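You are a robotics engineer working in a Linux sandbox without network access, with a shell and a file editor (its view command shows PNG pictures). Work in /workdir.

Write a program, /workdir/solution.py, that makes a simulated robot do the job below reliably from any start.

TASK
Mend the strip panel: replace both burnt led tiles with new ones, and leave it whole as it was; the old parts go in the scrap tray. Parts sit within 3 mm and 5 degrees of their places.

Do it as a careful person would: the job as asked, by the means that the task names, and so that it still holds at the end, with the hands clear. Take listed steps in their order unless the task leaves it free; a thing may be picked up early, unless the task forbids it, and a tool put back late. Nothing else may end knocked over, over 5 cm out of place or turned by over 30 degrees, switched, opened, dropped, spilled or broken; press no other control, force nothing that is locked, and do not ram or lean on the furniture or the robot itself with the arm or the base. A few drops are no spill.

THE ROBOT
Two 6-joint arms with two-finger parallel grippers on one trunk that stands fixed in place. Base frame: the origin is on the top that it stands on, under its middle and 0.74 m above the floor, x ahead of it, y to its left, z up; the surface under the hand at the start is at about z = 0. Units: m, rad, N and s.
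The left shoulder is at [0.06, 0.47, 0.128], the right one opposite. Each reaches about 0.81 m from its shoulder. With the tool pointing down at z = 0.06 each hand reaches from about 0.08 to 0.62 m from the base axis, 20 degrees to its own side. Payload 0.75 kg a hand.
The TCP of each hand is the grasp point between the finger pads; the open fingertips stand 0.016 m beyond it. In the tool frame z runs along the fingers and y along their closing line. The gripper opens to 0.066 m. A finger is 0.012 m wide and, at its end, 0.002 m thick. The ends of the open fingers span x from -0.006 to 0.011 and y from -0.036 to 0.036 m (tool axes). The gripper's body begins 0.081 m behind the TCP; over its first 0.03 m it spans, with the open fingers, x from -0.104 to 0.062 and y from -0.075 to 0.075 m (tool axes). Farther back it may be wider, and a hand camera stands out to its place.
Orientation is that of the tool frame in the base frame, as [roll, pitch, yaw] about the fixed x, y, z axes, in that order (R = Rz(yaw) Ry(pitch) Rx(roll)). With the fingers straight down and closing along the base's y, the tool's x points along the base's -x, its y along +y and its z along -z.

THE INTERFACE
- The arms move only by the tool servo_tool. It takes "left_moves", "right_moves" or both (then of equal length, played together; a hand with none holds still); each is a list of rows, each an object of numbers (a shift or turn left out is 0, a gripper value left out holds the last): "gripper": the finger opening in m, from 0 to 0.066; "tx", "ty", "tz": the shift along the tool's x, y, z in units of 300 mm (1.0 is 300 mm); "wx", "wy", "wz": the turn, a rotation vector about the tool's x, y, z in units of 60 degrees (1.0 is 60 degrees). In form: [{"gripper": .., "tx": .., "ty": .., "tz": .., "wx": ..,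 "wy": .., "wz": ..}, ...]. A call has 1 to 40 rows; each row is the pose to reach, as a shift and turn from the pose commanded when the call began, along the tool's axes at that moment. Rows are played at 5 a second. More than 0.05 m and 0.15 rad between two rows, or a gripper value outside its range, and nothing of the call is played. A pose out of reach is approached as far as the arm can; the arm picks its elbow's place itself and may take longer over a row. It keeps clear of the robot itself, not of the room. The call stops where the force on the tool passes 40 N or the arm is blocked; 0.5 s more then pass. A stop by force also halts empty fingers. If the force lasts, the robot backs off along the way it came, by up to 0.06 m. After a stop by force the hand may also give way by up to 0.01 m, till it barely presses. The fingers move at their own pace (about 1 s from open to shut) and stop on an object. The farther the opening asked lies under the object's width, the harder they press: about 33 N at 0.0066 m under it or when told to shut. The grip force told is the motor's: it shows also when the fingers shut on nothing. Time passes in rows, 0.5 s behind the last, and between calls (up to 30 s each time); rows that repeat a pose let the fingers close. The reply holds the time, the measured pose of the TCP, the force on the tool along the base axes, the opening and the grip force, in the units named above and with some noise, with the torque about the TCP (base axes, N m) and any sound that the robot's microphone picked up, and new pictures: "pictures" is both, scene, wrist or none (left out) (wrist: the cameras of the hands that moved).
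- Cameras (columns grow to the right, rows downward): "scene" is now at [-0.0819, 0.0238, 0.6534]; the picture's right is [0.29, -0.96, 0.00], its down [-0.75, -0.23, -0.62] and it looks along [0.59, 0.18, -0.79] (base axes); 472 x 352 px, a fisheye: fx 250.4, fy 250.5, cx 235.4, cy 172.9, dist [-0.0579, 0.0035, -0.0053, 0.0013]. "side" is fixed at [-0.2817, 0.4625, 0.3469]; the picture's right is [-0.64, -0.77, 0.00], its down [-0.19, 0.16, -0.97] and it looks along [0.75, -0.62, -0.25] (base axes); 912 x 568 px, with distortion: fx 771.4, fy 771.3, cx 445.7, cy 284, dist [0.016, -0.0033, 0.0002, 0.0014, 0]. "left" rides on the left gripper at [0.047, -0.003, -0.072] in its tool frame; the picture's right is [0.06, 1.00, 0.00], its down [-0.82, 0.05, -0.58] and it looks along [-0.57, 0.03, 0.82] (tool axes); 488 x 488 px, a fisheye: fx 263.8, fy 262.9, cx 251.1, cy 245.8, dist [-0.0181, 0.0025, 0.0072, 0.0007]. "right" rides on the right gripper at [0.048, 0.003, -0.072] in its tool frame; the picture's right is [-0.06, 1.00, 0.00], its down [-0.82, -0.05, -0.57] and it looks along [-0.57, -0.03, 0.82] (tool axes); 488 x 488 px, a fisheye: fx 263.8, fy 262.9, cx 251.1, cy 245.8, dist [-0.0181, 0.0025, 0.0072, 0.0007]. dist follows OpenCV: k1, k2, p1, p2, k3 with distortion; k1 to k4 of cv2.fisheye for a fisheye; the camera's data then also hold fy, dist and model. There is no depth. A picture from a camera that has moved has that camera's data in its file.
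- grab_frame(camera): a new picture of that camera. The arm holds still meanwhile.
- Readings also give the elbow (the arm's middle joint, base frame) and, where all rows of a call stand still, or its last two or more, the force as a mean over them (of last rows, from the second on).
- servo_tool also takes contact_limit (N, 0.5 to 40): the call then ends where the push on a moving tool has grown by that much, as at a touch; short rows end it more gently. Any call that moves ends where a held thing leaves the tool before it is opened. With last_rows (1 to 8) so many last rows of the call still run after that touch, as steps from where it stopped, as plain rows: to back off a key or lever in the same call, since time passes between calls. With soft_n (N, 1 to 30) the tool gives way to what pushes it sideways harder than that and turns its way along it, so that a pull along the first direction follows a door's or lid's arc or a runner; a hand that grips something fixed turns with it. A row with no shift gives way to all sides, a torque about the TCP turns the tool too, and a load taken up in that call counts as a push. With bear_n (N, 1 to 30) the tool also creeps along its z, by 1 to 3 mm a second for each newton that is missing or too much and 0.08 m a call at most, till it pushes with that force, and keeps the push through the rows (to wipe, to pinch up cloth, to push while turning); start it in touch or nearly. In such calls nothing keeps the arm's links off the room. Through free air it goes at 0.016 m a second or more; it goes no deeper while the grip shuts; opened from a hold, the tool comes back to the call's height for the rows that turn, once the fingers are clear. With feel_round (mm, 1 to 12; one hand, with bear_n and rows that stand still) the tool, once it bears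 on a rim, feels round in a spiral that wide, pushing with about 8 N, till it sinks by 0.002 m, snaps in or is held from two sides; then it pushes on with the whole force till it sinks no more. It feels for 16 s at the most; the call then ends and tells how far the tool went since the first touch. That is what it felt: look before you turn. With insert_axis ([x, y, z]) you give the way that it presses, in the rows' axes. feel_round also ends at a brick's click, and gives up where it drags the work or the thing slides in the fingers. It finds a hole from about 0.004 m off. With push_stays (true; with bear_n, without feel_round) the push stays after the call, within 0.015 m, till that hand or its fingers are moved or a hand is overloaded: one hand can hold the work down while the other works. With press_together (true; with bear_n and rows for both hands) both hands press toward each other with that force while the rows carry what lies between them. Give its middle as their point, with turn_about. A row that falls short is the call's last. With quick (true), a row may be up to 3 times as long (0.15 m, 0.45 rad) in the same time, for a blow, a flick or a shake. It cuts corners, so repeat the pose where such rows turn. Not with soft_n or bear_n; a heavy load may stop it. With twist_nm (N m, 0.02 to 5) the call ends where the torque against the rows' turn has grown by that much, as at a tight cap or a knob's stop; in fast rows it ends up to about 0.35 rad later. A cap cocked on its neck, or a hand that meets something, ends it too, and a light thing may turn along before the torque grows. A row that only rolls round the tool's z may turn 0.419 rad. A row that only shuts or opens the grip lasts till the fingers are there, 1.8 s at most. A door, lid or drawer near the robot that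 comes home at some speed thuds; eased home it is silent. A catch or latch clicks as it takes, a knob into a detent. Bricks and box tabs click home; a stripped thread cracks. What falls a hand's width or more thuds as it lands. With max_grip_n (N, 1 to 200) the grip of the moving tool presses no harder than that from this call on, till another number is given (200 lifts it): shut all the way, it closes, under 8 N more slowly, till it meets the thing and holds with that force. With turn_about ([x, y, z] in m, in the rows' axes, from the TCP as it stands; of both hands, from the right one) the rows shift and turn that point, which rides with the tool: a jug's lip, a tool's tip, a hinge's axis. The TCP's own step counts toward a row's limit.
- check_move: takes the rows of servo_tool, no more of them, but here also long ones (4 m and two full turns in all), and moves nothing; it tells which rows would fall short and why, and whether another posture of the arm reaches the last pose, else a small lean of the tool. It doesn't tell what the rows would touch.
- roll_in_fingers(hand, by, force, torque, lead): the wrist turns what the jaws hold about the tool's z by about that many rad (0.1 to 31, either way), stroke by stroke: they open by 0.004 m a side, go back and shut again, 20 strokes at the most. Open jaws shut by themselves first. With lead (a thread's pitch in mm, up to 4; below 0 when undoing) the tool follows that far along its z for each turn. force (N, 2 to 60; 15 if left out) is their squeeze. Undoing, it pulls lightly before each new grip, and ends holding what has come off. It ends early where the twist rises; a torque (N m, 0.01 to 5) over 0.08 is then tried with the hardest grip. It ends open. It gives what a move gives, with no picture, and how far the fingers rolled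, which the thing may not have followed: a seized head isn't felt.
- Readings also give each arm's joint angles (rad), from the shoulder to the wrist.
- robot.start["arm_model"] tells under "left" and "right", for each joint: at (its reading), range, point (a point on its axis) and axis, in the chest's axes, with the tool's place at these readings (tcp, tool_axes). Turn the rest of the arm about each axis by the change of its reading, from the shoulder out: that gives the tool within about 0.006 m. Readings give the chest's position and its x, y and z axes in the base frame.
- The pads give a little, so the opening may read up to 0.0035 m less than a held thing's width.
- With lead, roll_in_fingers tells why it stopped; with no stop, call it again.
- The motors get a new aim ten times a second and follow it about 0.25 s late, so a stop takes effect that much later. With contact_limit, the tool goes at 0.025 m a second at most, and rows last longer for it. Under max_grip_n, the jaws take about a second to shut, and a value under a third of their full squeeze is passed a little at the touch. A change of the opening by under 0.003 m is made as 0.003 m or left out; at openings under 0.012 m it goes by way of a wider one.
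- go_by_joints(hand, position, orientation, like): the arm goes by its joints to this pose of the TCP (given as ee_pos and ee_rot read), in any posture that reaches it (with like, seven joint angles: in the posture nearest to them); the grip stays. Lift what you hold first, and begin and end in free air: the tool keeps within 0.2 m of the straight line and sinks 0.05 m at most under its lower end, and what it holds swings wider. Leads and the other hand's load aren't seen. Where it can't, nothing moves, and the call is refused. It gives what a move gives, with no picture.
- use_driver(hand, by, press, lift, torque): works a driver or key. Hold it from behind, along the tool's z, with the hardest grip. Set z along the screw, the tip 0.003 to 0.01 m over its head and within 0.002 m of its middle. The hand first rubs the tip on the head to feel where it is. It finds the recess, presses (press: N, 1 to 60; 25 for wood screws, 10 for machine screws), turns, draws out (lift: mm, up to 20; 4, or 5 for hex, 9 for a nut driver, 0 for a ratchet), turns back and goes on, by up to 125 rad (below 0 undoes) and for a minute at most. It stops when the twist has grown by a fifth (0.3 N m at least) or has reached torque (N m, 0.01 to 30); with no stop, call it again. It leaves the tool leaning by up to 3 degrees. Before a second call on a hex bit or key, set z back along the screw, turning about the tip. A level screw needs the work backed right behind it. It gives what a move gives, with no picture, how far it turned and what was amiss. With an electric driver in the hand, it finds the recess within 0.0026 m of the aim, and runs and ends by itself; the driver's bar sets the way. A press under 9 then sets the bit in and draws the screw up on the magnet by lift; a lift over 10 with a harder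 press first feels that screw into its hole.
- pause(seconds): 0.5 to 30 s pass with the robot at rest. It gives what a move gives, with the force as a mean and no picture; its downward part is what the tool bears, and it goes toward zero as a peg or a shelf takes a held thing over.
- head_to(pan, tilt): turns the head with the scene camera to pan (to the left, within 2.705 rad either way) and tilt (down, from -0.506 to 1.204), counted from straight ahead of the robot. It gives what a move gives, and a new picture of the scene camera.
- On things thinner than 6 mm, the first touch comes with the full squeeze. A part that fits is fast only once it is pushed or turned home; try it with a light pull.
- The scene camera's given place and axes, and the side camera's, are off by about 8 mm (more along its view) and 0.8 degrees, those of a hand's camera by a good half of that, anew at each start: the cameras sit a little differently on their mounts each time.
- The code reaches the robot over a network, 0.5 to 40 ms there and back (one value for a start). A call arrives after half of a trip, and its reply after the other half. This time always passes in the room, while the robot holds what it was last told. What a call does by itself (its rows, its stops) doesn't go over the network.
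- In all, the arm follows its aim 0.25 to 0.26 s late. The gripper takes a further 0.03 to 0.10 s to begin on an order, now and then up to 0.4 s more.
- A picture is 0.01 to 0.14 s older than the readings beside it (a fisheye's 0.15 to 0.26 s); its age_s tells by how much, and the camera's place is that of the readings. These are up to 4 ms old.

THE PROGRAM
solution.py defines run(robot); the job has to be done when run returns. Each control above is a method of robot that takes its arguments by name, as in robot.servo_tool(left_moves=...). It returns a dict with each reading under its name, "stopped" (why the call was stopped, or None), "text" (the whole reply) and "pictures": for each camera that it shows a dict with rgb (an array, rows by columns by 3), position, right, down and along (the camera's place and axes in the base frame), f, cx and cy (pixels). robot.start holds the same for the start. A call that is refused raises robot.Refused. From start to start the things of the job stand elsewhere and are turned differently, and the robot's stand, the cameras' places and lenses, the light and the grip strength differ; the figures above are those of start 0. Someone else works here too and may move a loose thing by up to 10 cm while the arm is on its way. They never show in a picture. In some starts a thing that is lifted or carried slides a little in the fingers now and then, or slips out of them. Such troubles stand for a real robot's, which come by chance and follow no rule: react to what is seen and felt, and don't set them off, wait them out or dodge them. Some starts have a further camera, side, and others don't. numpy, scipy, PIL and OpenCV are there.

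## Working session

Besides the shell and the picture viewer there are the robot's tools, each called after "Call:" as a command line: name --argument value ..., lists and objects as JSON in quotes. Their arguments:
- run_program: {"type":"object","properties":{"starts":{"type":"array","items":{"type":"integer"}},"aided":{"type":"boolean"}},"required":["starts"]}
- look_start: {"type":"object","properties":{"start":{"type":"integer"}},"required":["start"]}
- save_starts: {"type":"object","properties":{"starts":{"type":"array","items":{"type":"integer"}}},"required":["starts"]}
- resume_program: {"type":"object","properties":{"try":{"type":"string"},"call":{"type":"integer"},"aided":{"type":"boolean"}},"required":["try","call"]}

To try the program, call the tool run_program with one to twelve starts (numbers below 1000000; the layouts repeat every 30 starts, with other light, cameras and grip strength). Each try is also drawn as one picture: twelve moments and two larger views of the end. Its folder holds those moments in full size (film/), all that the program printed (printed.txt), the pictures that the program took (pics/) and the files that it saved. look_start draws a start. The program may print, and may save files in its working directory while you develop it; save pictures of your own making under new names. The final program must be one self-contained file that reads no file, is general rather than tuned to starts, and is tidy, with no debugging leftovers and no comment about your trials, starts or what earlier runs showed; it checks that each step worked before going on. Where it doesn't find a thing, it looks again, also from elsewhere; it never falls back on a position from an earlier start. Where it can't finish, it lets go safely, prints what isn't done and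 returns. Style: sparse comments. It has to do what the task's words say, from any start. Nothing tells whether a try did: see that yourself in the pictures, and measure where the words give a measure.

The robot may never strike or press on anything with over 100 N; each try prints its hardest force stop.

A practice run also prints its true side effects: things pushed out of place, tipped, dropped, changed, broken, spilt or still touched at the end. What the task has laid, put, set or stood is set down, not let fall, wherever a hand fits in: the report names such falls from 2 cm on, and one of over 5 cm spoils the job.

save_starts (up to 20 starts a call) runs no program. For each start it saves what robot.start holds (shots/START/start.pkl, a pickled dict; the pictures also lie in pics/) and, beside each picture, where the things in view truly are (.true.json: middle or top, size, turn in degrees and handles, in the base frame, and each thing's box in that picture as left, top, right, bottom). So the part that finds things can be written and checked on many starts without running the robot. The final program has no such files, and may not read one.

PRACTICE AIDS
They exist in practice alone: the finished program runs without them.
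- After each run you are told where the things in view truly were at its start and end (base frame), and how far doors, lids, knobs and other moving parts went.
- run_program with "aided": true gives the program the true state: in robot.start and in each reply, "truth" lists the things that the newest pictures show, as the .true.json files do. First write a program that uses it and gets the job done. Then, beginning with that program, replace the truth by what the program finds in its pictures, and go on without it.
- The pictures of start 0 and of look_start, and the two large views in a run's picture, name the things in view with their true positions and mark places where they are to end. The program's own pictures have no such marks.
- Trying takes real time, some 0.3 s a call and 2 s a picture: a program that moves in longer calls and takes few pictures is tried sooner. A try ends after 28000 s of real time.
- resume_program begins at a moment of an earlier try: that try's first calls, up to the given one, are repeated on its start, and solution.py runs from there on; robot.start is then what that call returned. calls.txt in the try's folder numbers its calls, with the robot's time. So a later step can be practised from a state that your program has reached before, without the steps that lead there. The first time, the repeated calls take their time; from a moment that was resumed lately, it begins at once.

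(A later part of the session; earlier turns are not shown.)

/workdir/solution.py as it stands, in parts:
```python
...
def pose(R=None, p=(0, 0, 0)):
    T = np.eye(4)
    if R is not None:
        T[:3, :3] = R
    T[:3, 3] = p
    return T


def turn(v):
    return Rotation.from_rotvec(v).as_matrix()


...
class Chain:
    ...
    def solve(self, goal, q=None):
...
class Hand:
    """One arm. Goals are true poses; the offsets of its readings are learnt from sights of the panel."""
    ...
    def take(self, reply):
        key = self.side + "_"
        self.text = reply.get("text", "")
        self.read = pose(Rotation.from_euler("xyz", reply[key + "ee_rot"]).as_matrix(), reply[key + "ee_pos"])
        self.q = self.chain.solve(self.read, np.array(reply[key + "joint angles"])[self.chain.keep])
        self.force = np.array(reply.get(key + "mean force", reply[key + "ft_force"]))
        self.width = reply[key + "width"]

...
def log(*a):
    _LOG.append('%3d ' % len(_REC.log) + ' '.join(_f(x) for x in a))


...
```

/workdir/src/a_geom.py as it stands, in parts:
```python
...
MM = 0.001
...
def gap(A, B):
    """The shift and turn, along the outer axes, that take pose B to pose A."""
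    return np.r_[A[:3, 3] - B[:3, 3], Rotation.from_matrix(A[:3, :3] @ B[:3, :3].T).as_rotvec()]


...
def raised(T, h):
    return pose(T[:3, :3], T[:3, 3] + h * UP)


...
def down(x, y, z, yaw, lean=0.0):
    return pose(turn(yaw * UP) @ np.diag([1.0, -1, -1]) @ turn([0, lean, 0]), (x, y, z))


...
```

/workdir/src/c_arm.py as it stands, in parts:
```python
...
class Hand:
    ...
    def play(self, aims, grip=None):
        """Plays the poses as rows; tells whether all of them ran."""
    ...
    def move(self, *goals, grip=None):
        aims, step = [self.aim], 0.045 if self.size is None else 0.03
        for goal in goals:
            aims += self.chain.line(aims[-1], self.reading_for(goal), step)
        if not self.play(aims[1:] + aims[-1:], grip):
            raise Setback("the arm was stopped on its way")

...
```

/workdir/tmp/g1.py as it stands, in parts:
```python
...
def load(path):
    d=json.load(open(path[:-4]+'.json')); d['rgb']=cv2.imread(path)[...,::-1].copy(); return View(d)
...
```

View /workdir/tmp/a.png

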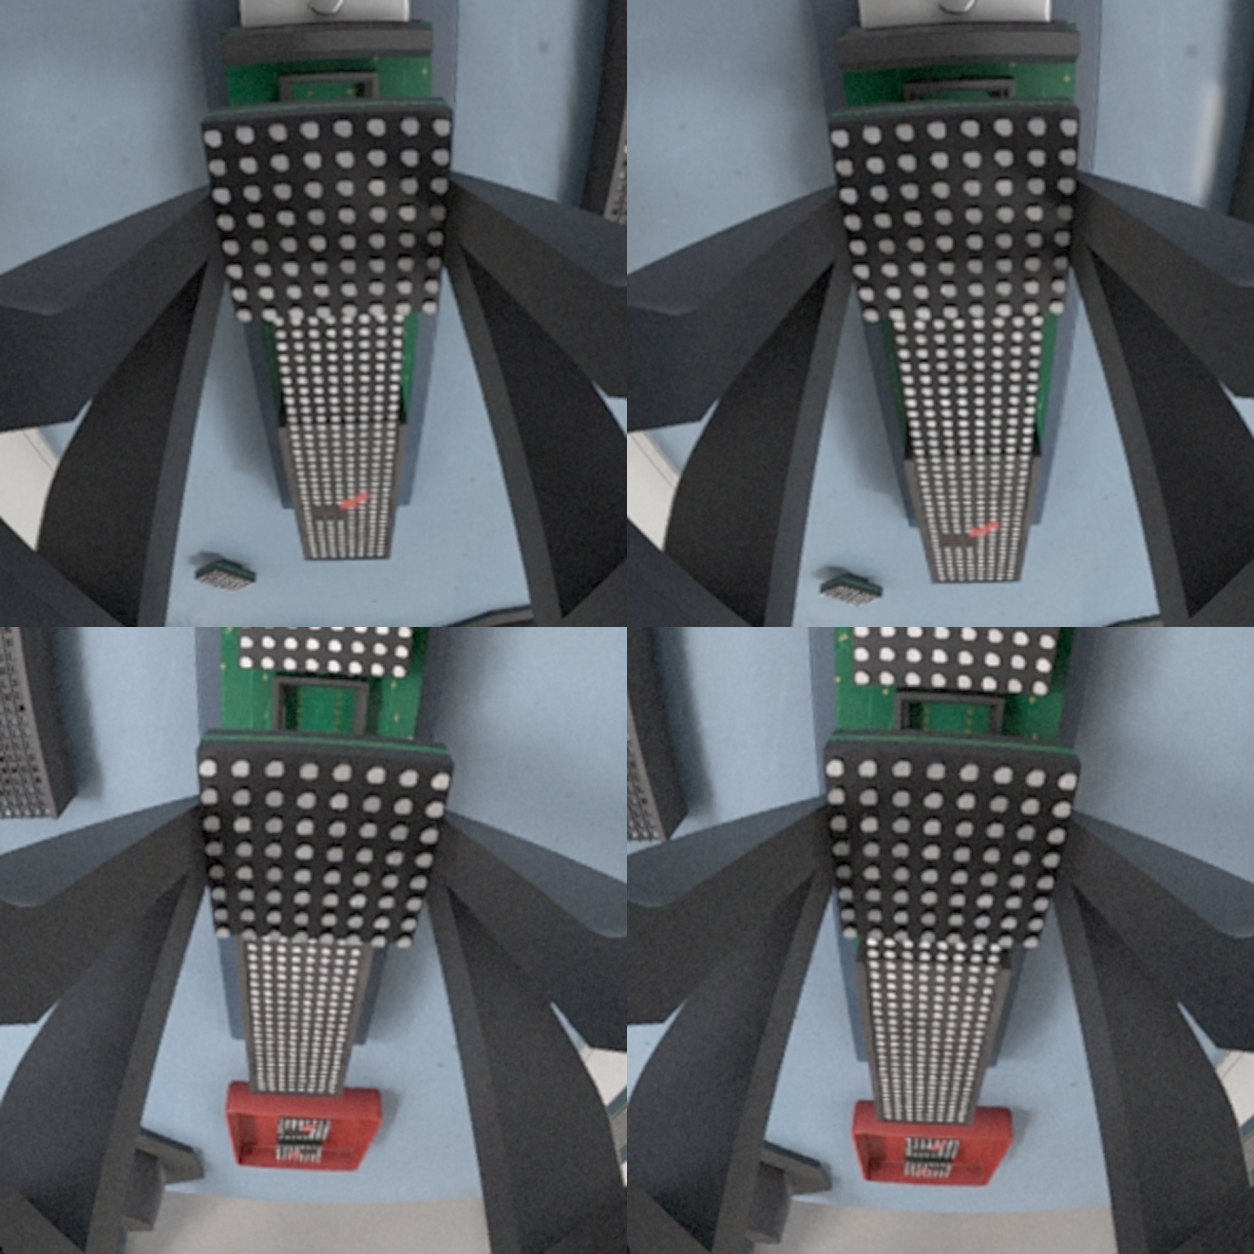

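```bash
cd /workdir; cat > tmp/fr.py <<'E'
import sys,pickle,numpy as np
sys.path.insert(0,'.')
import solution as S
from scipy.spatial.transform import Rotation as R
np.set_printoptions(precision=2,suppress=True,linewidth=200,floatmode='fixed',sign=' ')
def track(run):
    L=pickle.load(open(f'runs/{run}/log.pkl','rb'))
    class Rb: start=L[0][2]
    H={s:S.Hand(Rb,s) for s in('left','right')}
    out=[]
    for i,(n,k,d) in enumerate(L[1:],1):
        if n!='servo_tool': continue
        for s,h in H.items():
            if s+'_moves' in k:
                r=k[s+'_moves'][-1]
                T=h.aim@S.pose(S.turn(np.array([r['wx'],r['wy'],r['wz']])*np.pi/3),np.array([r['tx'],r['ty'],r['tz']])*.3)
                q0=h.q; h.take(d); h.aim=h.read if d['stopped'] else T
                qa=h.chain.solve(h.aim,h.q)
                out.append((i,s,len(k[s+'_moves']),qa,h.q,q0,h.force,np.array(d[s+'_joint angles'])[h.chain.keep],h.read,h.aim))
    return out
if __name__=='__main__':
    a,b=int(sys.argv[2]),int(sys.argv[3])
    for i,s,n,qa,q,q0,f,qr,_,_ in track(sys.argv[1]):
        if a<=i<=b: print(i,s[0],'%2d'%n,'lag',(qa-q)*1e3,'dq',(q-q0)*1e3,'F',f)
E
python3 tmp/fr.py 011_start12 118 142; python3 tmp/fr.py 011_start12 19 46
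```

```text
118 r 12 lag [-2.25 -7.59  4.83  3.86 -3.35 -3.79] dq [-391.97 -335.86  459.11   58.24 -124.19 -413.25] F [ 2.50  3.10  0.40]
120 r  2 lag [-2.76  3.92 10.39  5.91 -8.16 -6.77] dq [ -1.07  10.76  26.80   5.36 -51.78  -7.52] F [ 0.50  1.30  2.10]
122 r  1 lag [-5.55  2.20  5.82  2.91 -0.81 -6.29] dq [ 0.52  0.30 13.22  8.19 -9.98 -5.23] F [ 0.60  1.70  1.50]
123 r  1 lag [-6.04 -0.34  1.51 -0.53 -3.33 -3.09] dq [-2.30  0.72 -0.21  0.16  9.76 -2.32] F [-1.20 -0.70 -1.10]
124 r  1 lag [-5.62 -1.81 -3.77  1.92  1.60 -0.33] dq [-0.91 -0.93  0.99 -5.74 -7.64  0.14] F [ 1.20  0.50 -1.00]
125 r  1 lag [-4.58 -3.75 -8.41  5.02  3.16 -1.12] dq [-0.58  0.45 -0.68 -0.85  3.45  3.86] F [-1.90 -2.80 -1.90]
126 r  1 lag [-4.68 -6.13 -5.44  7.51 -1.92 -4.43] dq [ 1.06  0.57 -7.70  0.82  6.67  2.32] F [-1.00 -1.30 -2.20]
127 r  2 lag [-4.30 -4.58 -0.25  7.49 -3.83 -6.92] dq [-0.45 -0.12  0.31  2.17 -7.62 -0.67] F [ 0.40 -0.40  0.50]
128 r  2 lag [ -4.11  -2.75   5.03   8.22  -0.27 -10.55] dq [-0.01 -0.47 -0.22 -0.01 -8.14  1.04] F [ 1.50  1.80  0.20]
129 r  2 lag [-3.37 -1.65  4.48  3.49  3.09 -4.58] dq [-0.55  0.18  5.22  5.28 -2.16 -8.87] F [ 1.10  3.00  0.90]
130 r  2 lag [-3.63  0.55  6.93  2.49 -1.79 -2.05] dq [ 0.82  0.18  0.54 -1.55  4.58 -0.38] F [ 0.20  1.00  1.30]
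131 r  2 lag [-3.00  2.72  6.86  0.79 -0.67  1.18] dq [-0.55  0.46  3.08  0.17 -4.86 -1.01] F [ 0.90  0.70  1.10]
132 r  2 lag [-2.39  7.04  1.97  0.54  5.01  0.01] dq [-0.20 -1.11  6.96 -1.29 -8.25  3.82] F [ 0.40  0.70  1.40]
133 r  2 lag [-1.80  1.72  3.00  1.07 -8.24  1.27] dq [-0.08 10.42 -1.92 -1.11 13.26 -1.19] F [-2.40 -3.30  0.10]
134 r  2 lag [-1.32  1.93  6.31  2.16 -6.25 -0.08] dq [  0.09   2.38   0.93  -0.26 -17.61   0.76] F [-0.80 -0.80  2.00]
135 r  2 lag [-0.87  1.60 11.35  3.48 -7.05 -0.16] dq [ 0.06  2.30 -0.59 -0.33 -5.80 -0.94] F [ 0.30 -0.60  1.50]
136 r  2 lag [ 0.38  4.24  8.74  2.88 -3.15 -0.22] dq [-0.77 -1.42  8.01  1.83 -8.25 -0.50] F [ 0.00  0.30  1.50]
137 r  2 lag [ 0.33  3.49  7.62  1.98 -0.93 -4.25] dq [ 0.97  4.16  2.98  1.17 -4.22  3.50] F [-1.00 -1.50  0.50]
138 r  2 lag [ 0.49  1.96 11.96  1.01 -5.17 -4.95] dq [ 0.18  4.77 -2.08  0.94  0.34 -2.59] F [ 0.00  0.50  0.80]
139 r  2 lag [ 1.40  4.04 14.07 -1.19 -8.11 -5.12] dq [-0.67 -0.35  2.66  1.81 -3.80 -1.95] F [-0.30  0.10  9.10]
140 r  1 lag [ 0.45  3.00 15.65 -2.82 -5.29 -5.04] dq [ 0.32 -1.71  2.53 -0.06 -3.44 -1.72] F [ 0.80  1.20  9.50]
141 r  1 lag [-1.16  1.84 17.15 -2.53 -2.02 -7.44] dq [ 0.79 -0.66  1.02 -2.01 -1.68  1.89] F [ 0.90  3.20  8.40]
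142 r  1 lag [-1.77  1.49 17.12 -4.74  2.94 -7.35] dq [-0.68 -1.08  1.94  1.70 -2.35 -1.74] F [ 3.30  4.40  8.10]
19 r  3 lag [  4.66  -0.02  19.32   4.44 -14.93   2.39] dq [ -0.69  27.66  30.02   0.33 -55.37   0.41] F [ 0.50  1.00  1.60]
21 r  1 lag [ 1.59  0.58 10.81  8.51 -4.37 -5.37] dq [  0.29  -0.00  16.56   0.18 -21.12  -0.01] F [ 1.60  1.60  1.30]
22 r  1 lag [-1.39  1.48  1.62  3.36  4.18 -3.85] dq [-0.08 -0.47  0.86  8.96  2.04 -8.65] F [-0.90 -1.10  0.60]
23 r  1 lag [-4.84  2.28 -0.81  2.38 -6.95 -2.73] dq [ 0.52  0.07 -6.78 -4.29 19.49  0.43] F [-3.40 -4.00 -0.30]
24 r  1 lag [-6.28  0.28  3.78  4.53 -4.58 -1.20] dq [ -1.98   2.91  -6.87  -2.86 -13.73  -0.88] F [-0.50 -1.00  0.30]
25 r  1 lag [-7.17 -1.79  7.79  6.37 -1.58  1.29] dq [-0.58 -0.09  0.50  0.02 -0.41 -0.59] F [ 0.80  1.10  1.30]
26 r  1 lag [-4.99 -3.96  8.58  6.40 -6.61  1.58] dq [-3.07  0.11  3.24  1.80  8.00  2.20] F [-1.10 -1.80  1.00]
27 r  1 lag [-2.52 -7.09  8.19  6.23 -2.74  0.14] dq [-0.35  1.09  1.13  0.42 -8.94  1.42] F [ 1.90  2.00  0.60]
28 r  1 lag [-0.07 -8.33  5.25  5.86 -3.99 -2.06] dq [ 0.01 -1.89  2.40  0.09  5.30  0.99] F [ 0.90  0.70  0.00]
29 r  1 lag [ 2.25 -9.63  2.91  5.61 -5.77 -4.56] dq [ 0.11  0.14 -0.60 -0.01  0.46  0.12] F [ 0.50  0.30 -0.20]
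30 r  1 lag [  3.91 -11.38   0.57   3.56  -2.26  -5.00] dq [ 0.64  0.48 -0.01  1.80 -5.28 -2.10] F [-0.10  0.30 -0.40]
31 r  3 lag [  3.30 -11.14   0.19   3.72  -4.35  -5.69] dq [ 0.62 -0.24  0.37 -0.16  2.09  0.69] F [ 0.60 -0.14 -0.28]
32 r  2 lag [  3.30 -15.89  -5.73   3.61   6.32  -5.40] dq [-0.00 -0.13 -0.14 -0.00  0.27  0.01] F [ 2.10  0.70 -5.70]
33 r  2 lag [  3.30 -20.63 -11.98   3.50  17.32  -5.11] dq [-0.00 -0.00  0.00  0.00 -0.00 -0.00] F [  1.70   1.80 -12.10]
34 r  2 lag [  3.30 -25.12 -18.30   3.39  28.12  -4.83] dq [-0.00 -0.13 -0.14 -0.00  0.27  0.01] F [  3.00   3.30 -20.00]
35 r  2 lag [  3.86 -21.02  -9.04   2.44   8.39  -3.19] dq [ -0.56  -8.58 -15.91   0.85  30.85  -1.36] F [ 2.20  2.00 -4.60]
36 r 10 lag [-0.87  1.86 13.39 11.00 -7.60 -3.63] dq [ 234.32 -145.25  238.03  -10.42 -107.32  237.09] F [-0.10  0.60  1.20]
37 r  2 lag [-0.07  3.79 11.12 10.63 -7.26 -3.08] dq [ -0.80  42.67  37.05   0.52 -79.71  -0.85] F [ 0.50  0.60  1.40]
38 r  2 lag [-0.84  5.76  9.51 14.99 -4.51 -5.18] dq [ 0.75  1.64  7.36  0.04 -9.00  0.64] F [-0.10  1.10  1.00]
39 r  2 lag [-0.47  6.51  7.20 17.33 -1.37 -5.02] dq [-0.69  4.01  6.19  2.04 -8.67 -1.90] F [-0.30 -0.10  1.60]
40 r  2 lag [-1.33  4.26  9.86 10.91 -5.92 -5.31] dq [ 0.82  7.71  0.07 10.01 -1.17 -0.72] F [ 1.30  0.20  1.80]
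41 r  2 lag [-1.19  3.17 12.12 10.41 -7.29 -5.39] dq [-0.52  5.81  1.69  0.13 -7.48 -0.74] F [ 0.00  0.20  1.80]
42 r  2 lag [-1.53  5.19 10.38 11.02 -7.48 -6.49] dq [ 0.16  2.48  6.09 -1.02 -8.86  0.56] F [-0.30  0.40  1.20]
43 r  1 lag [-1.76  4.71 12.02 10.88 -8.71 -7.01] dq [-0.00  4.06  0.30  0.07 -4.36 -0.12] F [ 0.10  0.90  6.40]
44 r  1 lag [ -2.19   9.00  12.35  11.25 -11.20  -8.03] dq [ 0.19 -1.01  2.14 -0.45 -3.33  0.40] F [  0.70   0.80  10.60]
45 r  3 lag [ -8.88   6.73  12.18   2.59 -16.08  -5.87] dq [ 6.68  2.26  0.17  8.66  4.88 -2.16] F [-2.17 -1.03  9.40]
46 r  3 lag [ -3.48 -19.18  -5.12   5.38  -1.30  -0.13] dq [ -5.39 -41.48 -27.26  -5.06  97.11  -1.45] F [-0.20  0.00 -1.90]
```

```bash
cd /workdir; cat > tmp/exp1.py <<'E'

def _run(robot):
    h = Hand(robot, "right")
    T = down(0.31, -0.11, 0.20, -np.pi / 2)
    def rep(tag):
        log(tag, gap(h.read, h.aim), 'lag', np.round((h.chain.solve(h.aim, h.q) - h.q) * 1e3, 1), h.force)
    def still(n):
        for _ in range(n):
            h.take(robot.pause(seconds=0.5)); rep('  pause')
    h.move(raised(T, 0.03)); h.move(T); rep('move'); still(3)
    for _ in range(4):
        h.play([h.aim]); rep('hold')
    for _ in range(10):
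        h.play([raised(h.aim, -1.5 * MM)]); rep('step1.5')
        if _ % 3 == 0: still(1)
    for n, d in ((2, 4), (4, 4), (8, 8), (1, 4)):
        h.move(raised(T, 0.03)); h.move(T); rep('move')
        for _ in range(6):
            h.play([raised(h.aim, -d * MM * (i + 1) / n) for i in range(n)]); rep('rows%d %dmm' % (n, d))
        still(1)
E
cat src/a_geom.py src/b_vision.py src/c_arm.py src/d_job.py src/z_debug.py tmp/exp1.py > solution.py
```

```text
(no output)
```

Call:
run_program --starts '[0]'

```text
start 0: the program ran to its end; ended at 64 s after 59 calls; force stops 0; side effects: none; picture: runs/012_start0/film.png
truly, at the start (base frame, m): led tile middle [0.31, 0.086, 0.044], turned -90.0 degrees; led tile middle [0.439, -0.013, 0.008], turned -6.0 degrees; led tile middle [0.31, 0.009, 0.044], turned -90.0 degrees; led tile middle [0.31, -0.029, 0.044], turned -90.0 degrees; led tile middle [0.31, -0.068, 0.044], turned -90.0 degrees; led tile middle [0.158, 0.007, 0.008], turned -18.0 degrees; louvred mask middle [0.31, 0.048, 0.046], turned -90.0 degrees; louvred mask middle [0.31, -0.068, 0.046], turned -90.0 degrees; burnt led tile middle [0.31, 0.048, 0.044], turned -90.0 degrees; burnt led tile middle [0.31, -0.106, 0.044], turned -90.0 degrees; scrap tray inside top [0.33, -0.285, 0.004], turned -90.0 degrees; scrap tray middle [0.33, -0.285, 0.013], turned -90.0 degrees; leaflet middle [0.623, 0.054, 0.133], turned -85.0 degrees; blue driver middle [0.36, 0.475, 0.01], turned -89.0 degrees; short green bar middle [0.265, 0.475, 0.009], turned -2.0 degrees
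truly, at the end (base frame, m): led tile middle [0.31, 0.086, 0.044], turned -90.0 degrees; led tile middle [0.439, -0.013, 0.008], turned -6.0 degrees; led tile middle [0.31, 0.009, 0.044], turned -90.0 degrees; led tile middle [0.31, -0.029, 0.044], turned -90.0 degrees; led tile middle [0.31, -0.068, 0.044], turned -90.0 degrees; led tile middle [0.158, 0.007, 0.008], turned -18.0 degrees; louvred mask middle [0.31, 0.048, 0.046], turned -90.0 degrees; louvred mask middle [0.31, -0.068, 0.046], turned -90.0 degrees; burnt led tile middle [0.31, 0.048, 0.044], turned -90.0 degrees; burnt led tile middle [0.31, -0.106, 0.044], turned -90.0 degrees; scrap tray inside top [0.33, -0.285, 0.004], turned -90.0 degrees; scrap tray middle [0.33, -0.285, 0.013], turned -90.0 degrees; leaflet middle [0.623, 0.054, 0.133], turned -85.0 degrees; blue driver middle [0.36, 0.475, 0.01], turned -89.0 degrees; short green bar middle [0.265, 0.475, 0.009], turned -2.0 degrees
setbacks: [] real 147 s
```

```bash
cd /workdir; cat runs/012_start0/log.txt | cut -c1-150
```

```text
  3 move [1.6 -0.7 0.0|-0.2 -0.2 -0.5] lag [1.5 -2.2 3.2 5.2 -2.3 -6.7] [1.8 2.7 0.8]
  4   pause [1.5 -0.7 -0.1|-0.3 -0.2 -0.5] lag [0.8 -3.2 4.3 6.3 -4.0 -7.4] [1.5 1.88 1.69]
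  5   pause [1.5 -0.8 -0.3|-0.3 -0.2 -0.4] lag [1.2 -2.3 2.3 5.8 -2.1 -6.0] [1.69 1.88 1.4]
  6   pause [1.4 -0.8 -0.4|-0.3 -0.1 -0.4] lag [1.8 -2.9 2.9 4.1 -3.2 -5.4] [1.44 1.72 1.17]
  7 hold [1.3 -0.8 -0.4|-0.3 -0.1 -0.4] lag [1.6 -2.7 2.6 4.1 -3.1 -5.6] [1.24 1.85 1.21]
  8 hold [1.4 -0.5 -0.7|-0.3 -0.1 -0.4] lag [1.4 -3.8 3.2 4.1 -2.6 -5.8] [1.53 2.18 1.39]
  9 hold [1.3 -0.6 -0.7|-0.3 -0.1 -0.4] lag [1.3 -3.3 2.5 4.1 -2.4 -5.9] [1.6 2.22 1.64]
 10 hold [1.2 -0.6 -0.8|-0.3 -0.1 -0.4] lag [1.1 -3.1 1.8 4.1 -2.0 -6.1] [1.26 2.6 1.51]
 11 step1.5 [1.3 -0.8 -0.6|-0.4 -0.1 -0.4] lag [1.1 -3.9 3.7 5.3 -4.7 -6.2] [1.4 1.8 1.2]
 12   pause [1.2 -0.8 -0.7|-0.4 -0.1 -0.4] lag [0.9 -3.7 3.0 5.3 -4.2 -6.3] [1.61 2.21 1.26]
 13 step1.5 [1.5 -0.4 0.7|-0.3 -0.2 -0.4] lag [0.7 -3.4 7.3 5.8 -6.0 -6.6] [0.5 0.9 1.7]
 14 step1.5 [1.3 -0.7 0.3|-0.3 -0.2 -0.4] lag [0.7 -2.1 4.1 5.8 -4.1 -6.6] [2.1 2.1 0.5]
 15 step1.5 [1.4 -0.5 1.7|-0.2 -0.2 -0.4] lag [1.2 -1.6 8.0 4.7 -6.8 -6.1] [0.9 1.9 0.4]
 16   pause [1.3 -0.6 1.6|-0.2 -0.2 -0.4] lag [1.1 -1.1 6.9 4.7 -6.3 -6.2] [1.04 1.51 1.03]
 17 step1.5 [1.7 0.1 1.9|-0.1 -0.3 -0.3] lag [0.4 -2.5 10.0 5.7 -6.0 -4.9] [1.1 1.2 1.8]
 18 step1.5 [1.9 0.4 3.0|-0.0 -0.4 -0.3] lag [0.6 -2.1 13.1 5.4 -7.2 -4.8] [0.4 1.5 1.9]
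 19 step1.5 [1.7 -0.4 1.3|-0.2 -0.3 -0.3] lag [0.6 -2.2 7.6 6.9 -5.5 -4.8] [1.2 1.8 1.3]
 20   pause [1.6 -0.5 1.1|-0.2 -0.2 -0.3] lag [1.3 -2.6 7.4 5.2 -6.1 -4.1] [0.96 1.74 1.51]
 21 step1.5 [1.8 -0.3 2.4|-0.1 -0.3 -0.3] lag [1.1 -1.4 10.0 5.7 -7.1 -4.3] [1.1 1.3 1.3]
 22 step1.5 [1.5 -0.2 1.9|-0.2 -0.3 -0.3] lag [-0.1 -2.3 9.6 6.9 -7.5 -5.5] [1.7 1.4 0.8]
 23 step1.5 [1.5 0.0 2.9|-0.1 -0.3 -0.3] lag [0.2 -1.5 11.8 5.7 -8.8 -5.3] [1.1 2.0 1.5]
 24   pause [1.5 0.0 2.8|-0.1 -0.3 -0.2] lag [0.2 -1.5 11.5 5.7 -8.5 -3.3] [1.15 1.23 1.3]
 26 move [1.9 0.7 5.2|-0.0 -0.4 -0.2] lag [0.2 -3.5 22.4 5.4 -15.2 -3.0] [1.0 0.8 2.3]
 27 rows2 4mm [1.6 0.2 2.7|-0.1 -0.3 -0.2] lag [0.1 -2.7 12.9 5.7 -8.7 -3.1] [1.3 1.3 0.3]
 28 rows2 4mm [1.7 0.5 2.3|-0.1 -0.3 -0.2] lag [-0.1 -3.7 13.0 5.7 -7.8 -3.4] [0.5 1.5 0.5]
 29 rows2 4mm [1.1 -0.5 1.2|-0.3 -0.2 -0.2] lag [0.1 -2.1 7.1 5.8 -7.0 -3.3] [2.0 2.7 2.3]
 30 rows2 4mm [1.5 0.1 2.6|-0.1 -0.3 -0.2] lag [0.1 -1.8 11.3 5.7 -8.0 -4.4] [0.9 0.8 1.8]
 31 rows2 4mm [2.0 0.5 3.8|-0.1 -0.4 -0.2] lag [0.4 -2.6 16.5 6.0 -11.0 -3.2] [0.6 2.2 2.1]
 32 rows2 4mm [1.5 0.0 3.0|-0.1 -0.3 -0.2] lag [0.2 -1.1 11.7 5.8 -9.0 -4.4] [0.5 1.0 1.1]
 33   pause [1.5 0.0 2.9|-0.1 -0.3 -0.2] lag [0.2 -1.2 11.4 5.8 -8.7 -4.4] [0.52 0.22 1.04]
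 35 move [1.6 0.7 5.3|-0.1 -0.3 -0.2] lag [-0.2 -4.9 24.8 4.9 -19.0 -3.3] [1.1 1.6 1.3]
 36 rows4 4mm [1.0 -0.5 1.3|-0.4 -0.1 -0.2] lag [0.1 -4.1 10.2 5.3 -11.0 -3.1] [0.9 1.0 1.0]
 37 rows4 4mm [1.3 0.3 1.7|-0.2 -0.3 -0.2] lag [-0.5 -3.3 10.5 5.5 -7.1 -3.8] [1.1 2.5 0.4]
 38 rows4 4mm [1.8 1.0 3.0|-0.1 -0.4 -0.2] lag [-0.9 -4.7 16.9 6.6 -10.1 -4.3] [1.1 1.4 1.7]
 39 rows4 4mm [1.4 0.6 2.4|-0.1 -0.3 -0.1] lag [-0.5 -2.5 11.6 5.2 -6.8 -2.0] [0.3 1.0 1.3]
 40 rows4 4mm [1.4 0.6 2.5|-0.1 -0.3 -0.1] lag [-0.5 -2.3 11.8 5.2 -7.1 -2.0] [0.7 0.4 0.3]
 41 rows4 4mm [0.8 -0.2 1.9|-0.2 -0.3 -0.1] lag [-1.1 0.0 6.3 6.3 -5.6 -2.8] [1.1 1.6 1.6]
 42   pause [0.8 -0.3 1.7|-0.2 -0.3 -0.1] lag [-1.0 0.2 5.3 6.3 -4.8 -2.7] [1.31 1.53 1.42]
 44 move [1.0 0.2 1.9|-0.3 -0.1 -0.1] lag [-0.7 -4.6 13.1 5.0 -11.1 -1.8] [0.7 3.1 1.6]
 45 rows8 8mm [1.7 0.9 2.6|-0.1 -0.3 -0.1] lag [-0.6 -4.8 15.8 5.7 -9.4 -2.9] [1.4 0.9 1.4]
 46 rows8 8mm [1.2 0.3 1.5|-0.2 -0.3 -0.1] lag [-1.3 -3.1 9.6 6.9 -6.6 -3.8] [1.6 2.1 1.4]
 47 rows8 8mm [1.3 0.7 3.6|-0.1 -0.4 -0.1] lag [-1.5 -2.2 15.3 6.6 -11.0 -4.1] [1.7 0.6 1.8]
 48 rows8 8mm [1.0 0.5 4.0|-0.0 -0.4 -0.1] lag [-1.2 0.6 12.5 5.5 -9.4 -4.0] [0.6 0.9 1.0]
 49 rows8 8mm [1.4 0.8 5.7|0.2 -0.6 -0.1] lag [-1.6 3.3 14.3 7.1 -9.1 -4.7] [0.6 0.0 2.3]
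 50 rows8 8mm [1.3 0.8 4.8|0.1 -0.5 -0.1] lag [-1.3 2.2 13.0 6.0 -8.6 -4.4] [-0.1 -0.1 2.6]
 51   pause [1.2 0.7 4.5|0.1 -0.5 -0.1] lag [-1.4 2.5 11.5 6.0 -7.4 -4.5] [0.04 0.24 1.63]
 53 move [1.2 0.6 -2.2|-0.5 -0.1 -0.1] lag [-1.5 -9.1 6.0 6.4 -3.4 -3.7] [1.5 3.8 1.0]
 54 rows1 4mm [1.2 0.7 -1.7|-0.5 -0.1 -0.1] lag [-1.6 -9.4 8.1 6.4 -5.2 -3.9] [2.7 3.0 1.2]
 55 rows1 4mm [1.6 1.0 -0.7|-0.4 -0.2 -0.1] lag [-1.5 -9.0 10.9 6.9 -5.6 -3.8] [1.3 2.7 1.3]
 56 rows1 4mm [1.5 0.8 0.2|-0.4 -0.2 -0.1] lag [-1.4 -8.1 12.5 6.9 -8.1 -3.8] [2.3 2.1 1.2]
 57 rows1 4mm [1.5 0.8 0.3|-0.4 -0.2 -0.1] lag [-1.4 -8.0 12.7 6.9 -8.4 -3.9] [1.8 3.1 1.5]
 58 rows1 4mm [1.2 0.7 0.3|-0.4 -0.2 -0.1] lag [-1.8 -7.0 11.3 6.9 -8.0 -4.4] [2.8 2.7 1.2]
 59 rows1 4mm [0.7 0.3 -0.4|-0.5 -0.1 -0.1] lag [-2.0 -7.0 8.9 6.4 -8.4 -4.7] [1.2 2.9 1.7]
 60   pause [0.8 0.5 -0.5|-0.4 -0.1 -0.0] lag [-1.6 -6.6 8.0 5.3 -6.3 -2.2] [1.71 2.25 0.83]
```

```bash
cd /workdir; python3 - <<'E'
import sys; sys.path.insert(0,'tmp')
from fr import *
np.set_printoptions(precision=1)
for run,a,b in (('011_start12',122,140),('011_start8',84,102),('011_start8',221,250)):
    print(run)
    for i,s,n,qa,q,q0,f,qr,rd,aim in track(run):
        if a<=i<=b: print(i,s[0],n,'aim',(qa*1e3)%100,'raw',(qr*1e3)%100,'q',(q*1e3)%100,'F',f)
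E
```

```text
011_start12
122 r 1 aim [ 31.4  94.2  12.5  28.2   5.6  31.8] raw [ 37.0  91.0   7.0  26.0   7.0  39.0] q [ 37.0  92.0   6.6  25.3   6.4  38.1] F [ 0.6  1.7  1.5]
123 r 1 aim [ 28.6  92.4   7.9  24.9  12.8  32.6] raw [ 35.0  91.0   7.0  26.0  16.0  37.0] q [ 34.7  92.7   6.4  25.5  16.2  35.7] F [-1.2 -0.7 -1.1]
124 r 1 aim [ 28.1  90.0   3.7  21.6  10.1  35.5] raw [ 34.0  91.0   7.0  20.0   9.0  37.0] q [ 33.8  91.8   7.4  19.7   8.5  35.9] F [ 1.2  0.5 -1.0]
125 r 1 aim [ 28.6  88.5  98.3  23.9  15.1  38.6] raw [ 34.0  91.0   7.0  19.0  12.0  40.0] q [ 33.2  92.2   6.7  18.9  12.0  39.7] F [-1.9 -2.8 -1.9]
126 r 1 aim [ 29.6  86.7  93.6  27.2  16.7  37.6] raw [ 34.0  91.0   0.0  20.0  18.0  40.0] q [ 34.2  92.8  99.0  19.7  18.6  42.1] F [-1.0 -1.3 -2.2]
127 r 2 aim [ 29.5  88.1  99.1  29.3   7.2  34.5] raw [ 34.0  91.0   0.0  22.0  11.0  42.0] q [ 33.8  92.7  99.4  21.9  11.0  41.4] F [ 0.4 -0.4  0.5]
128 r 2 aim [ 29.7  89.4   4.2  30.1   2.6  31.9] raw [ 34.0  91.0   0.0  22.0   2.0  42.0] q [ 33.8  92.2  99.1  21.8   2.9  42.4] F [ 1.5  1.8  0.2]
129 r 2 aim [ 29.9  90.7   8.8  30.6   3.8  29.0] raw [ 34.0  91.0   5.0  27.0   0.0  33.0] q [ 33.2  92.4   4.4  27.1   0.7  33.6] F [ 1.1  3.0  0.9]
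130 r 2 aim [ 30.4  93.1  11.8  28.1   3.5  31.1] raw [ 34.0  91.0   5.0  26.0   5.0  32.0] q [ 34.1  92.6   4.9  25.6   5.3  33.2] F [ 0.2  1.0  1.3]
131 r 2 aim [ 30.5  95.7  14.8  26.5  99.8  33.3] raw [ 34.0  91.0  10.0  26.0  98.0  32.0] q [ 33.5  93.0   8.0  25.7   0.4  32.2] F [ 0.9  0.7  1.1]
132 r 2 aim [ 30.9  99.0  16.9  25.0  97.2  36.0] raw [ 34.0  91.0  14.0  24.0  93.0  35.0] q [ 33.3  91.9  14.9  24.5  92.2  36.0] F [ 0.4  0.7  1.4]
133 r 2 aim [ 31.4   4.0  16.0  24.4  97.2  36.1] raw [ 34.0   2.0  14.0  24.0   4.0  35.0] q [ 33.2   2.3  13.0  23.4   5.5  34.8] F [-2.4 -3.3  0.1]
134 r 2 aim [ 32.0   6.6  20.3  25.3  81.6  35.5] raw [ 34.0   4.0  14.0  24.0  88.0  35.0] q [ 33.3   4.7  13.9  23.1  87.8  35.6] F [-0.8 -0.8  2.0]
135 r 2 aim [ 32.5   8.6  24.7  26.2  75.0  34.5] raw [ 34.0   5.0  14.0  24.0  83.0  35.0] q [ 33.4   7.0  13.4  22.8  82.0  34.6] F [ 0.3 -0.6  1.5]
136 r 2 aim [ 33.0   9.8  30.1  27.5  70.6  33.9] raw [ 34.0   5.0  21.0  24.0  74.0  35.0] q [ 32.6   5.6  21.4  24.6  73.8  34.1] F [ 0.0  0.3  1.5]
137 r 2 aim [ 33.9  13.2  32.0  27.7  68.6  33.4] raw [ 34.0  11.0  24.0  27.0  70.0  35.0] q [ 33.6   9.7  24.4  25.8  69.6  37.6] F [-1.0 -1.5  0.5]
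138 r 2 aim [ 34.2  16.5  34.2  27.7  64.7  30.1] raw [ 34.0  12.0  24.0  27.0  69.0  33.0] q [ 33.8  14.5  22.3  26.7  69.9  35.0] F [ 0.0  0.5  0.8]
139 r 2 aim [ 34.5  18.2  39.0  27.3  58.0  28.0] raw [ 34.0  12.0  26.0  27.0  67.0  33.0] q [ 33.1  14.2  24.9  28.5  66.1  33.1] F [-0.3  0.1  9.1]
140 r 1 aim [ 33.8  15.5  43.1  25.6  57.4  26.3] raw [ 34.0  11.0  30.0  29.0  62.0  32.0] q [ 33.4  12.5  27.5  28.5  62.7  31.4] F [ 0.8  1.2  9.5]
011_start8
84 r 1 aim [ 95.4  45.6  18.9  59.7  45.4  17.0] raw [  4.0  45.0   9.0  47.0  52.0  19.0] q [  4.1  44.2   8.8  47.5  52.1  19.5] F [ 0.3  1.4  1.3]
85 r 2 aim [ 93.0  48.9  21.9  62.8  40.2  16.4] raw [  0.0  45.0  13.0  51.0  51.0  21.0] q [  0.2  44.7  13.3  49.1  50.3  21.5] F [-0.6  0.4  0.8]
86 r 2 aim [ 93.0  53.4  23.5  65.1  33.5  14.4] raw [  0.0  52.0  13.0  51.0  45.0  21.0] q [ 99.9  52.2  13.1  50.6  44.9  21.2] F [-0.2 -0.6  1.5]
87 r 2 aim [ 93.0  55.9  27.6  66.6  24.9  12.3] raw [  0.0  52.0  23.0  51.0  30.0  21.0] q [  0.4  52.4  23.1  49.9  30.4  22.6] F [-0.1  0.5  1.2]
88 r 2 aim [ 92.8  61.0  28.1  68.4  19.9   9.6] raw [  0.0  54.0  27.0  51.0  23.0  21.0] q [ 99.2  54.2  26.1  52.0  23.2  20.0] F [-0.7 -0.3  1.0]
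89 r 2 aim [ 93.4  66.4  28.1  68.8  16.6   8.7] raw [  0.0  61.0  27.0  54.0  23.0  19.0] q [ 99.5  60.2  26.8  54.5  22.6  18.7] F [-1.8 -1.5  0.9]
90 r 2 aim [ 93.8  70.6  29.8  67.9   9.0   8.2] raw [  0.0  68.0  27.0  54.0  19.0  17.0] q [ 99.3  67.1  27.3  55.5  18.1  15.7] F [-1.5 -1.2  0.9]
91 r 2 aim [ 94.3  73.4  33.7  66.5  98.9   9.3] raw [  0.0  73.0  27.0  54.0  14.0  15.0] q [ 98.9  72.6  27.6  55.7  12.3  14.9] F [-1.2 -0.9 -0.1]
92 r 2 aim [ 95.0  75.1  39.1  65.0  88.3  10.8] raw [  0.0  71.0  32.0  56.0  98.0  15.0] q [ 99.2  71.7  31.8  54.1  98.5  15.8] F [-1.3 -0.5  8.4]
93 r 1 aim [ 95.0  83.4  48.5  64.3  88.9  10.8] raw [  0.0  71.0  34.0  56.0  95.0  15.0] q [ 99.0  70.6  34.3  55.5  95.5  14.7] F [-1.0  2.3  9.4]
94 r 1 aim [ 95.0  89.0  54.8  63.8  89.4  10.8] raw [  0.0  78.0  36.0  58.0  95.0  15.0] q [  0.2  77.8  37.0  56.2  94.1  15.2] F [ 0.4  3.5  8.6]
95 r 1 aim [ 95.0  94.5  60.8  63.3  89.5  10.8] raw [  0.0  78.0  39.0  58.0  91.0  15.0] q [ 99.6  77.0  38.6  57.5  91.7  13.8] F [  0.9   3.7  13.8]
96 r 1 aim [ 95.0   0.1  67.0  62.8  90.0  10.8] raw [  0.0  75.0  41.0  58.0  86.0  15.0] q [  0.1  74.9  42.1  56.6  86.1  14.8] F [  1.1   5.5  16.0]
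97 r 1 aim [ 95.0   5.6  73.3  62.4  90.6  10.8] raw [  0.0  75.0  43.0  58.0  86.0  15.0] q [  0.3  74.9  42.4  56.6  85.7  15.0] F [  1.6   6.0  18.8]
98 r 1 aim [ 95.0  11.2  79.5  61.9  91.1  10.8] raw [  0.0  76.0  43.0  56.0  81.0  15.0] q [ 99.5  77.5  41.8  56.7  83.8  14.0] F [  2.7   6.9  23.1]
99 r 5 aim [ 95.0  78.5  42.0  65.2  82.0  10.3] raw [  0.0  76.0  43.0  56.0  83.0  15.0] q [ 99.8  76.5  42.1  54.6  83.4  15.4] F [-0.1  2.1 -3.6]
100 r 3 aim [ 95.0  78.5  42.0  65.2  82.0  10.3] raw [  0.0  76.0  43.0  54.0  91.0  15.0] q [ 99.9  76.4  42.3  52.4  91.6  15.9] F [-1.0 -0.7 -0.8]
101 r 3 aim [ 95.0  16.8  76.8  60.6   8.6  19.5] raw [ 98.0  31.0  85.0  51.0  12.0  17.0] q [ 98.7  32.1  84.9  51.2  11.2  16.2] F [-0.1  0.8 -2.4]
011_start8
221 l 1 aim [ 58.1  57.8   0.6   6.0  99.7  61.0] raw [ 59.0  39.0  14.0   2.0  89.0  65.0] q [ 58.9  39.4  14.3   1.7  90.3  65.6] F [-2.2  2.3  0.3]
222 l 1 aim [ 59.0  56.6  96.9   6.8   1.4  63.3] raw [ 59.0  46.0  11.0   3.0  99.0  60.0] q [ 59.5  45.9  10.4   2.3  98.9  61.7] F [-2.3  4.9 -0.5]
223 l 1 aim [ 59.2  48.9  97.0   6.8  94.9  70.1] raw [ 59.0  46.0   6.0   3.0  97.0  67.0] q [ 58.4  45.4   6.0   4.6  98.3  65.9] F [-1.1  2.2 -1.4]
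224 l 2 aim [ 60.0  48.0   5.8   5.4  81.6  71.6] raw [ 59.0  46.0   6.0   3.0  85.0  71.0] q [ 59.2  44.3   8.5   3.7  83.5  70.5] F [ 0.4 -0.4  0.2]
225 l 2 aim [ 60.4  47.7  13.0   4.7  77.2  69.9] raw [ 59.0  46.0  11.0   5.0  76.0  71.0] q [ 58.8  44.2  12.6   5.0  74.6  69.8] F [ 0.8 -3.0  1.1]
226 l 2 aim [ 61.0  48.1  18.9   3.3  76.4  68.3] raw [ 59.0  46.0  19.0   3.0  73.0  71.0] q [ 59.5  45.5  18.9   3.2  72.8  70.8] F [ 0.6 -3.6  0.6]
227 l 2 aim [ 61.2  49.4  23.6   3.0  72.5  66.0] raw [ 59.0  46.0  19.0   3.0  73.0  67.0] q [ 59.5  44.6  21.5   3.1  72.1  67.9] F [ 0.9 -2.3  1.8]
228 l 2 aim [ 61.4  51.4  26.9   2.9  68.6  65.4] raw [ 59.0  46.0  23.0   3.0  68.0  67.0] q [ 59.4  45.1  23.3   3.5  66.6  67.7] F [ 1.1 -1.8  1.2]
229 l 2 aim [ 61.7  53.7  29.8   2.6  66.9  64.7] raw [ 59.0  45.0  32.0   3.0  57.0  67.0] q [ 59.4  45.9  32.0   3.5  57.1  67.8] F [ 0.4 -2.1  1.4]
230 l 2 aim [ 61.9  57.3  30.4   2.4  66.1  63.6] raw [ 59.0  46.0  32.0   0.0  61.0  67.0] q [ 60.0  44.5  33.9  98.4  59.9  68.1] F [-0.3 -0.2  1.5]
231 l 2 aim [ 61.8  61.7  29.6   5.2  63.8  62.4] raw [ 59.0  48.0  32.0   0.0  61.0  67.0] q [ 59.0  47.7  34.0   1.1  58.7  66.1] F [-0.4  0.1  1.1]
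232 l 2 aim [ 62.2  65.3  30.4   6.5  59.6  62.3] raw [ 59.0  53.0  33.0   5.0  59.0  62.0] q [ 59.4  52.3  34.4   5.8  56.8  61.5] F [-1.2  0.9  1.0]
233 l 2 aim [ 62.4  67.8  33.1   5.1  52.8  64.8] raw [ 59.0  57.0  33.0   3.0  50.0  62.0] q [ 59.6  55.9  34.1   4.2  49.5  62.4] F [-0.8  0.8  2.0]
234 l 2 aim [ 62.5  69.3  37.6   4.7  47.8  66.6] raw [ 59.0  57.0  33.0   3.0  48.0  62.0] q [ 59.4  56.3  34.3   4.3  48.8  62.2] F [-0.9  1.3  7.2]
235 l 1 aim [ 62.1  65.8  43.6   4.4  46.1  67.7] raw [ 59.0  53.0  39.0   3.0  43.0  62.0] q [ 59.7  53.6  39.4   3.6  43.0  62.9] F [ 1.2 -1.8  7.8]
236 l 1 aim [ 61.4  63.8  46.9   4.6  47.7  68.2] raw [ 59.0  53.0  42.0   3.0  40.0  67.0] q [ 59.5  52.4  41.6   4.2  40.1  65.5] F [ 3.1 -3.5  6.7]
237 l 1 aim [ 60.8  62.4  49.0   4.3  51.0  67.0] raw [ 59.0  53.0  42.0   3.0  41.0  67.0] q [ 60.3  52.5  41.2   2.2  41.8  67.0] F [ 0.9 -3.0  4.7]
238 l 1 aim [ 59.8  60.6  52.0   5.2  52.9  65.0] raw [ 59.0  52.0  42.0   3.0  41.0  67.0] q [ 60.1  52.0  42.5   2.2  41.0  66.9] F [ 3.0 -7.3  6.4]
239 l 1 aim [ 58.7  58.8  55.1   6.1  54.8  62.9] raw [ 59.0  50.0  47.0   3.0  40.0  67.0] q [ 60.4  48.1  49.3   2.2  38.2  67.2] F [ 0.9 -7.1  6.7]
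240 l 1 aim [ 58.9  64.9  44.3   6.9  62.5  62.0] raw [ 59.0  52.0  44.0   5.0  45.0  65.0] q [ 60.0  49.8  46.0   5.3  43.2  65.4] F [ 1.5 -2.9 -0.1]
241 l 2 aim [ 58.7  70.2  42.1   5.9  60.5  61.8] raw [ 59.0  53.0  40.0   5.0  48.0  65.0] q [ 59.6  51.6  42.8   6.4  47.3  64.5] F [ 0.6  0.4  2.3]
242 l 2 aim [ 58.8  74.5  41.6   4.2  56.2  62.3] raw [ 59.0  53.0  40.0   7.0  50.0  64.0] q [ 59.8  52.1  41.8   6.0  48.7  64.8] F [-0.4  1.3  8.2]
243 l 1 aim [ 59.4  78.2  35.2   2.6  57.9  63.3] raw [ 59.0  53.0  40.0   7.0  50.0  64.0] q [ 59.9  52.3  41.1   5.9  49.2  64.9] F [-2.1  4.7  7.6]
244 l 1 aim [ 60.0  81.9  28.6   1.1  59.6  64.2] raw [ 59.0  57.0  32.0   7.0  59.0  64.0] q [ 59.9  55.6  35.1   6.1  56.3  64.7] F [-3.1  5.5  6.4]
245 l 1 aim [ 60.6  83.9  25.3  99.3  57.2  65.6] raw [ 59.0  57.0  32.0   5.0  59.0  64.0] q [ 59.7  55.7  34.9   6.1  56.4  64.5] F [-3.0  5.6  7.4]
246 l 1 aim [ 61.3  85.9  22.1  97.6  54.8  67.2] raw [ 61.0  62.0  23.0   5.0  64.0  64.0] q [ 60.6  60.8  25.5   4.8  63.4  63.8] F [-4.1  9.4  8.8]
247 l 1 aim [ 61.9  86.6  21.1  96.4  49.7  69.9] raw [ 62.0  62.0  23.0   2.0  64.0  65.0] q [ 62.2  60.6  25.7   0.9  61.8  65.0] F [-3.6  7.7 10.8]
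248 l 1 aim [ 61.7  86.9  17.4  97.6  48.8  71.8] raw [ 62.0  62.0  23.0   0.0  64.0  67.0] q [ 62.4  60.9  25.2   0.7  62.0  67.3] F [-5.1 11.3  9.5]
249 l 1 aim [ 61.5  87.0  13.8  98.9  47.8  72.6] raw [ 62.0  64.0  19.0   0.0  68.0  71.0] q [ 63.2  63.6  20.2  98.6  67.9  70.8] F [-6.4 15.4  9.9]
250 l 1 aim [ 60.8  85.8  13.0   1.3  43.2  71.5] raw [ 62.0  65.0  18.0   0.0  69.0  71.0] q [ 62.5  64.2  19.2   0.6  69.2  69.2] F [-5.7 12.9 10.9]
```

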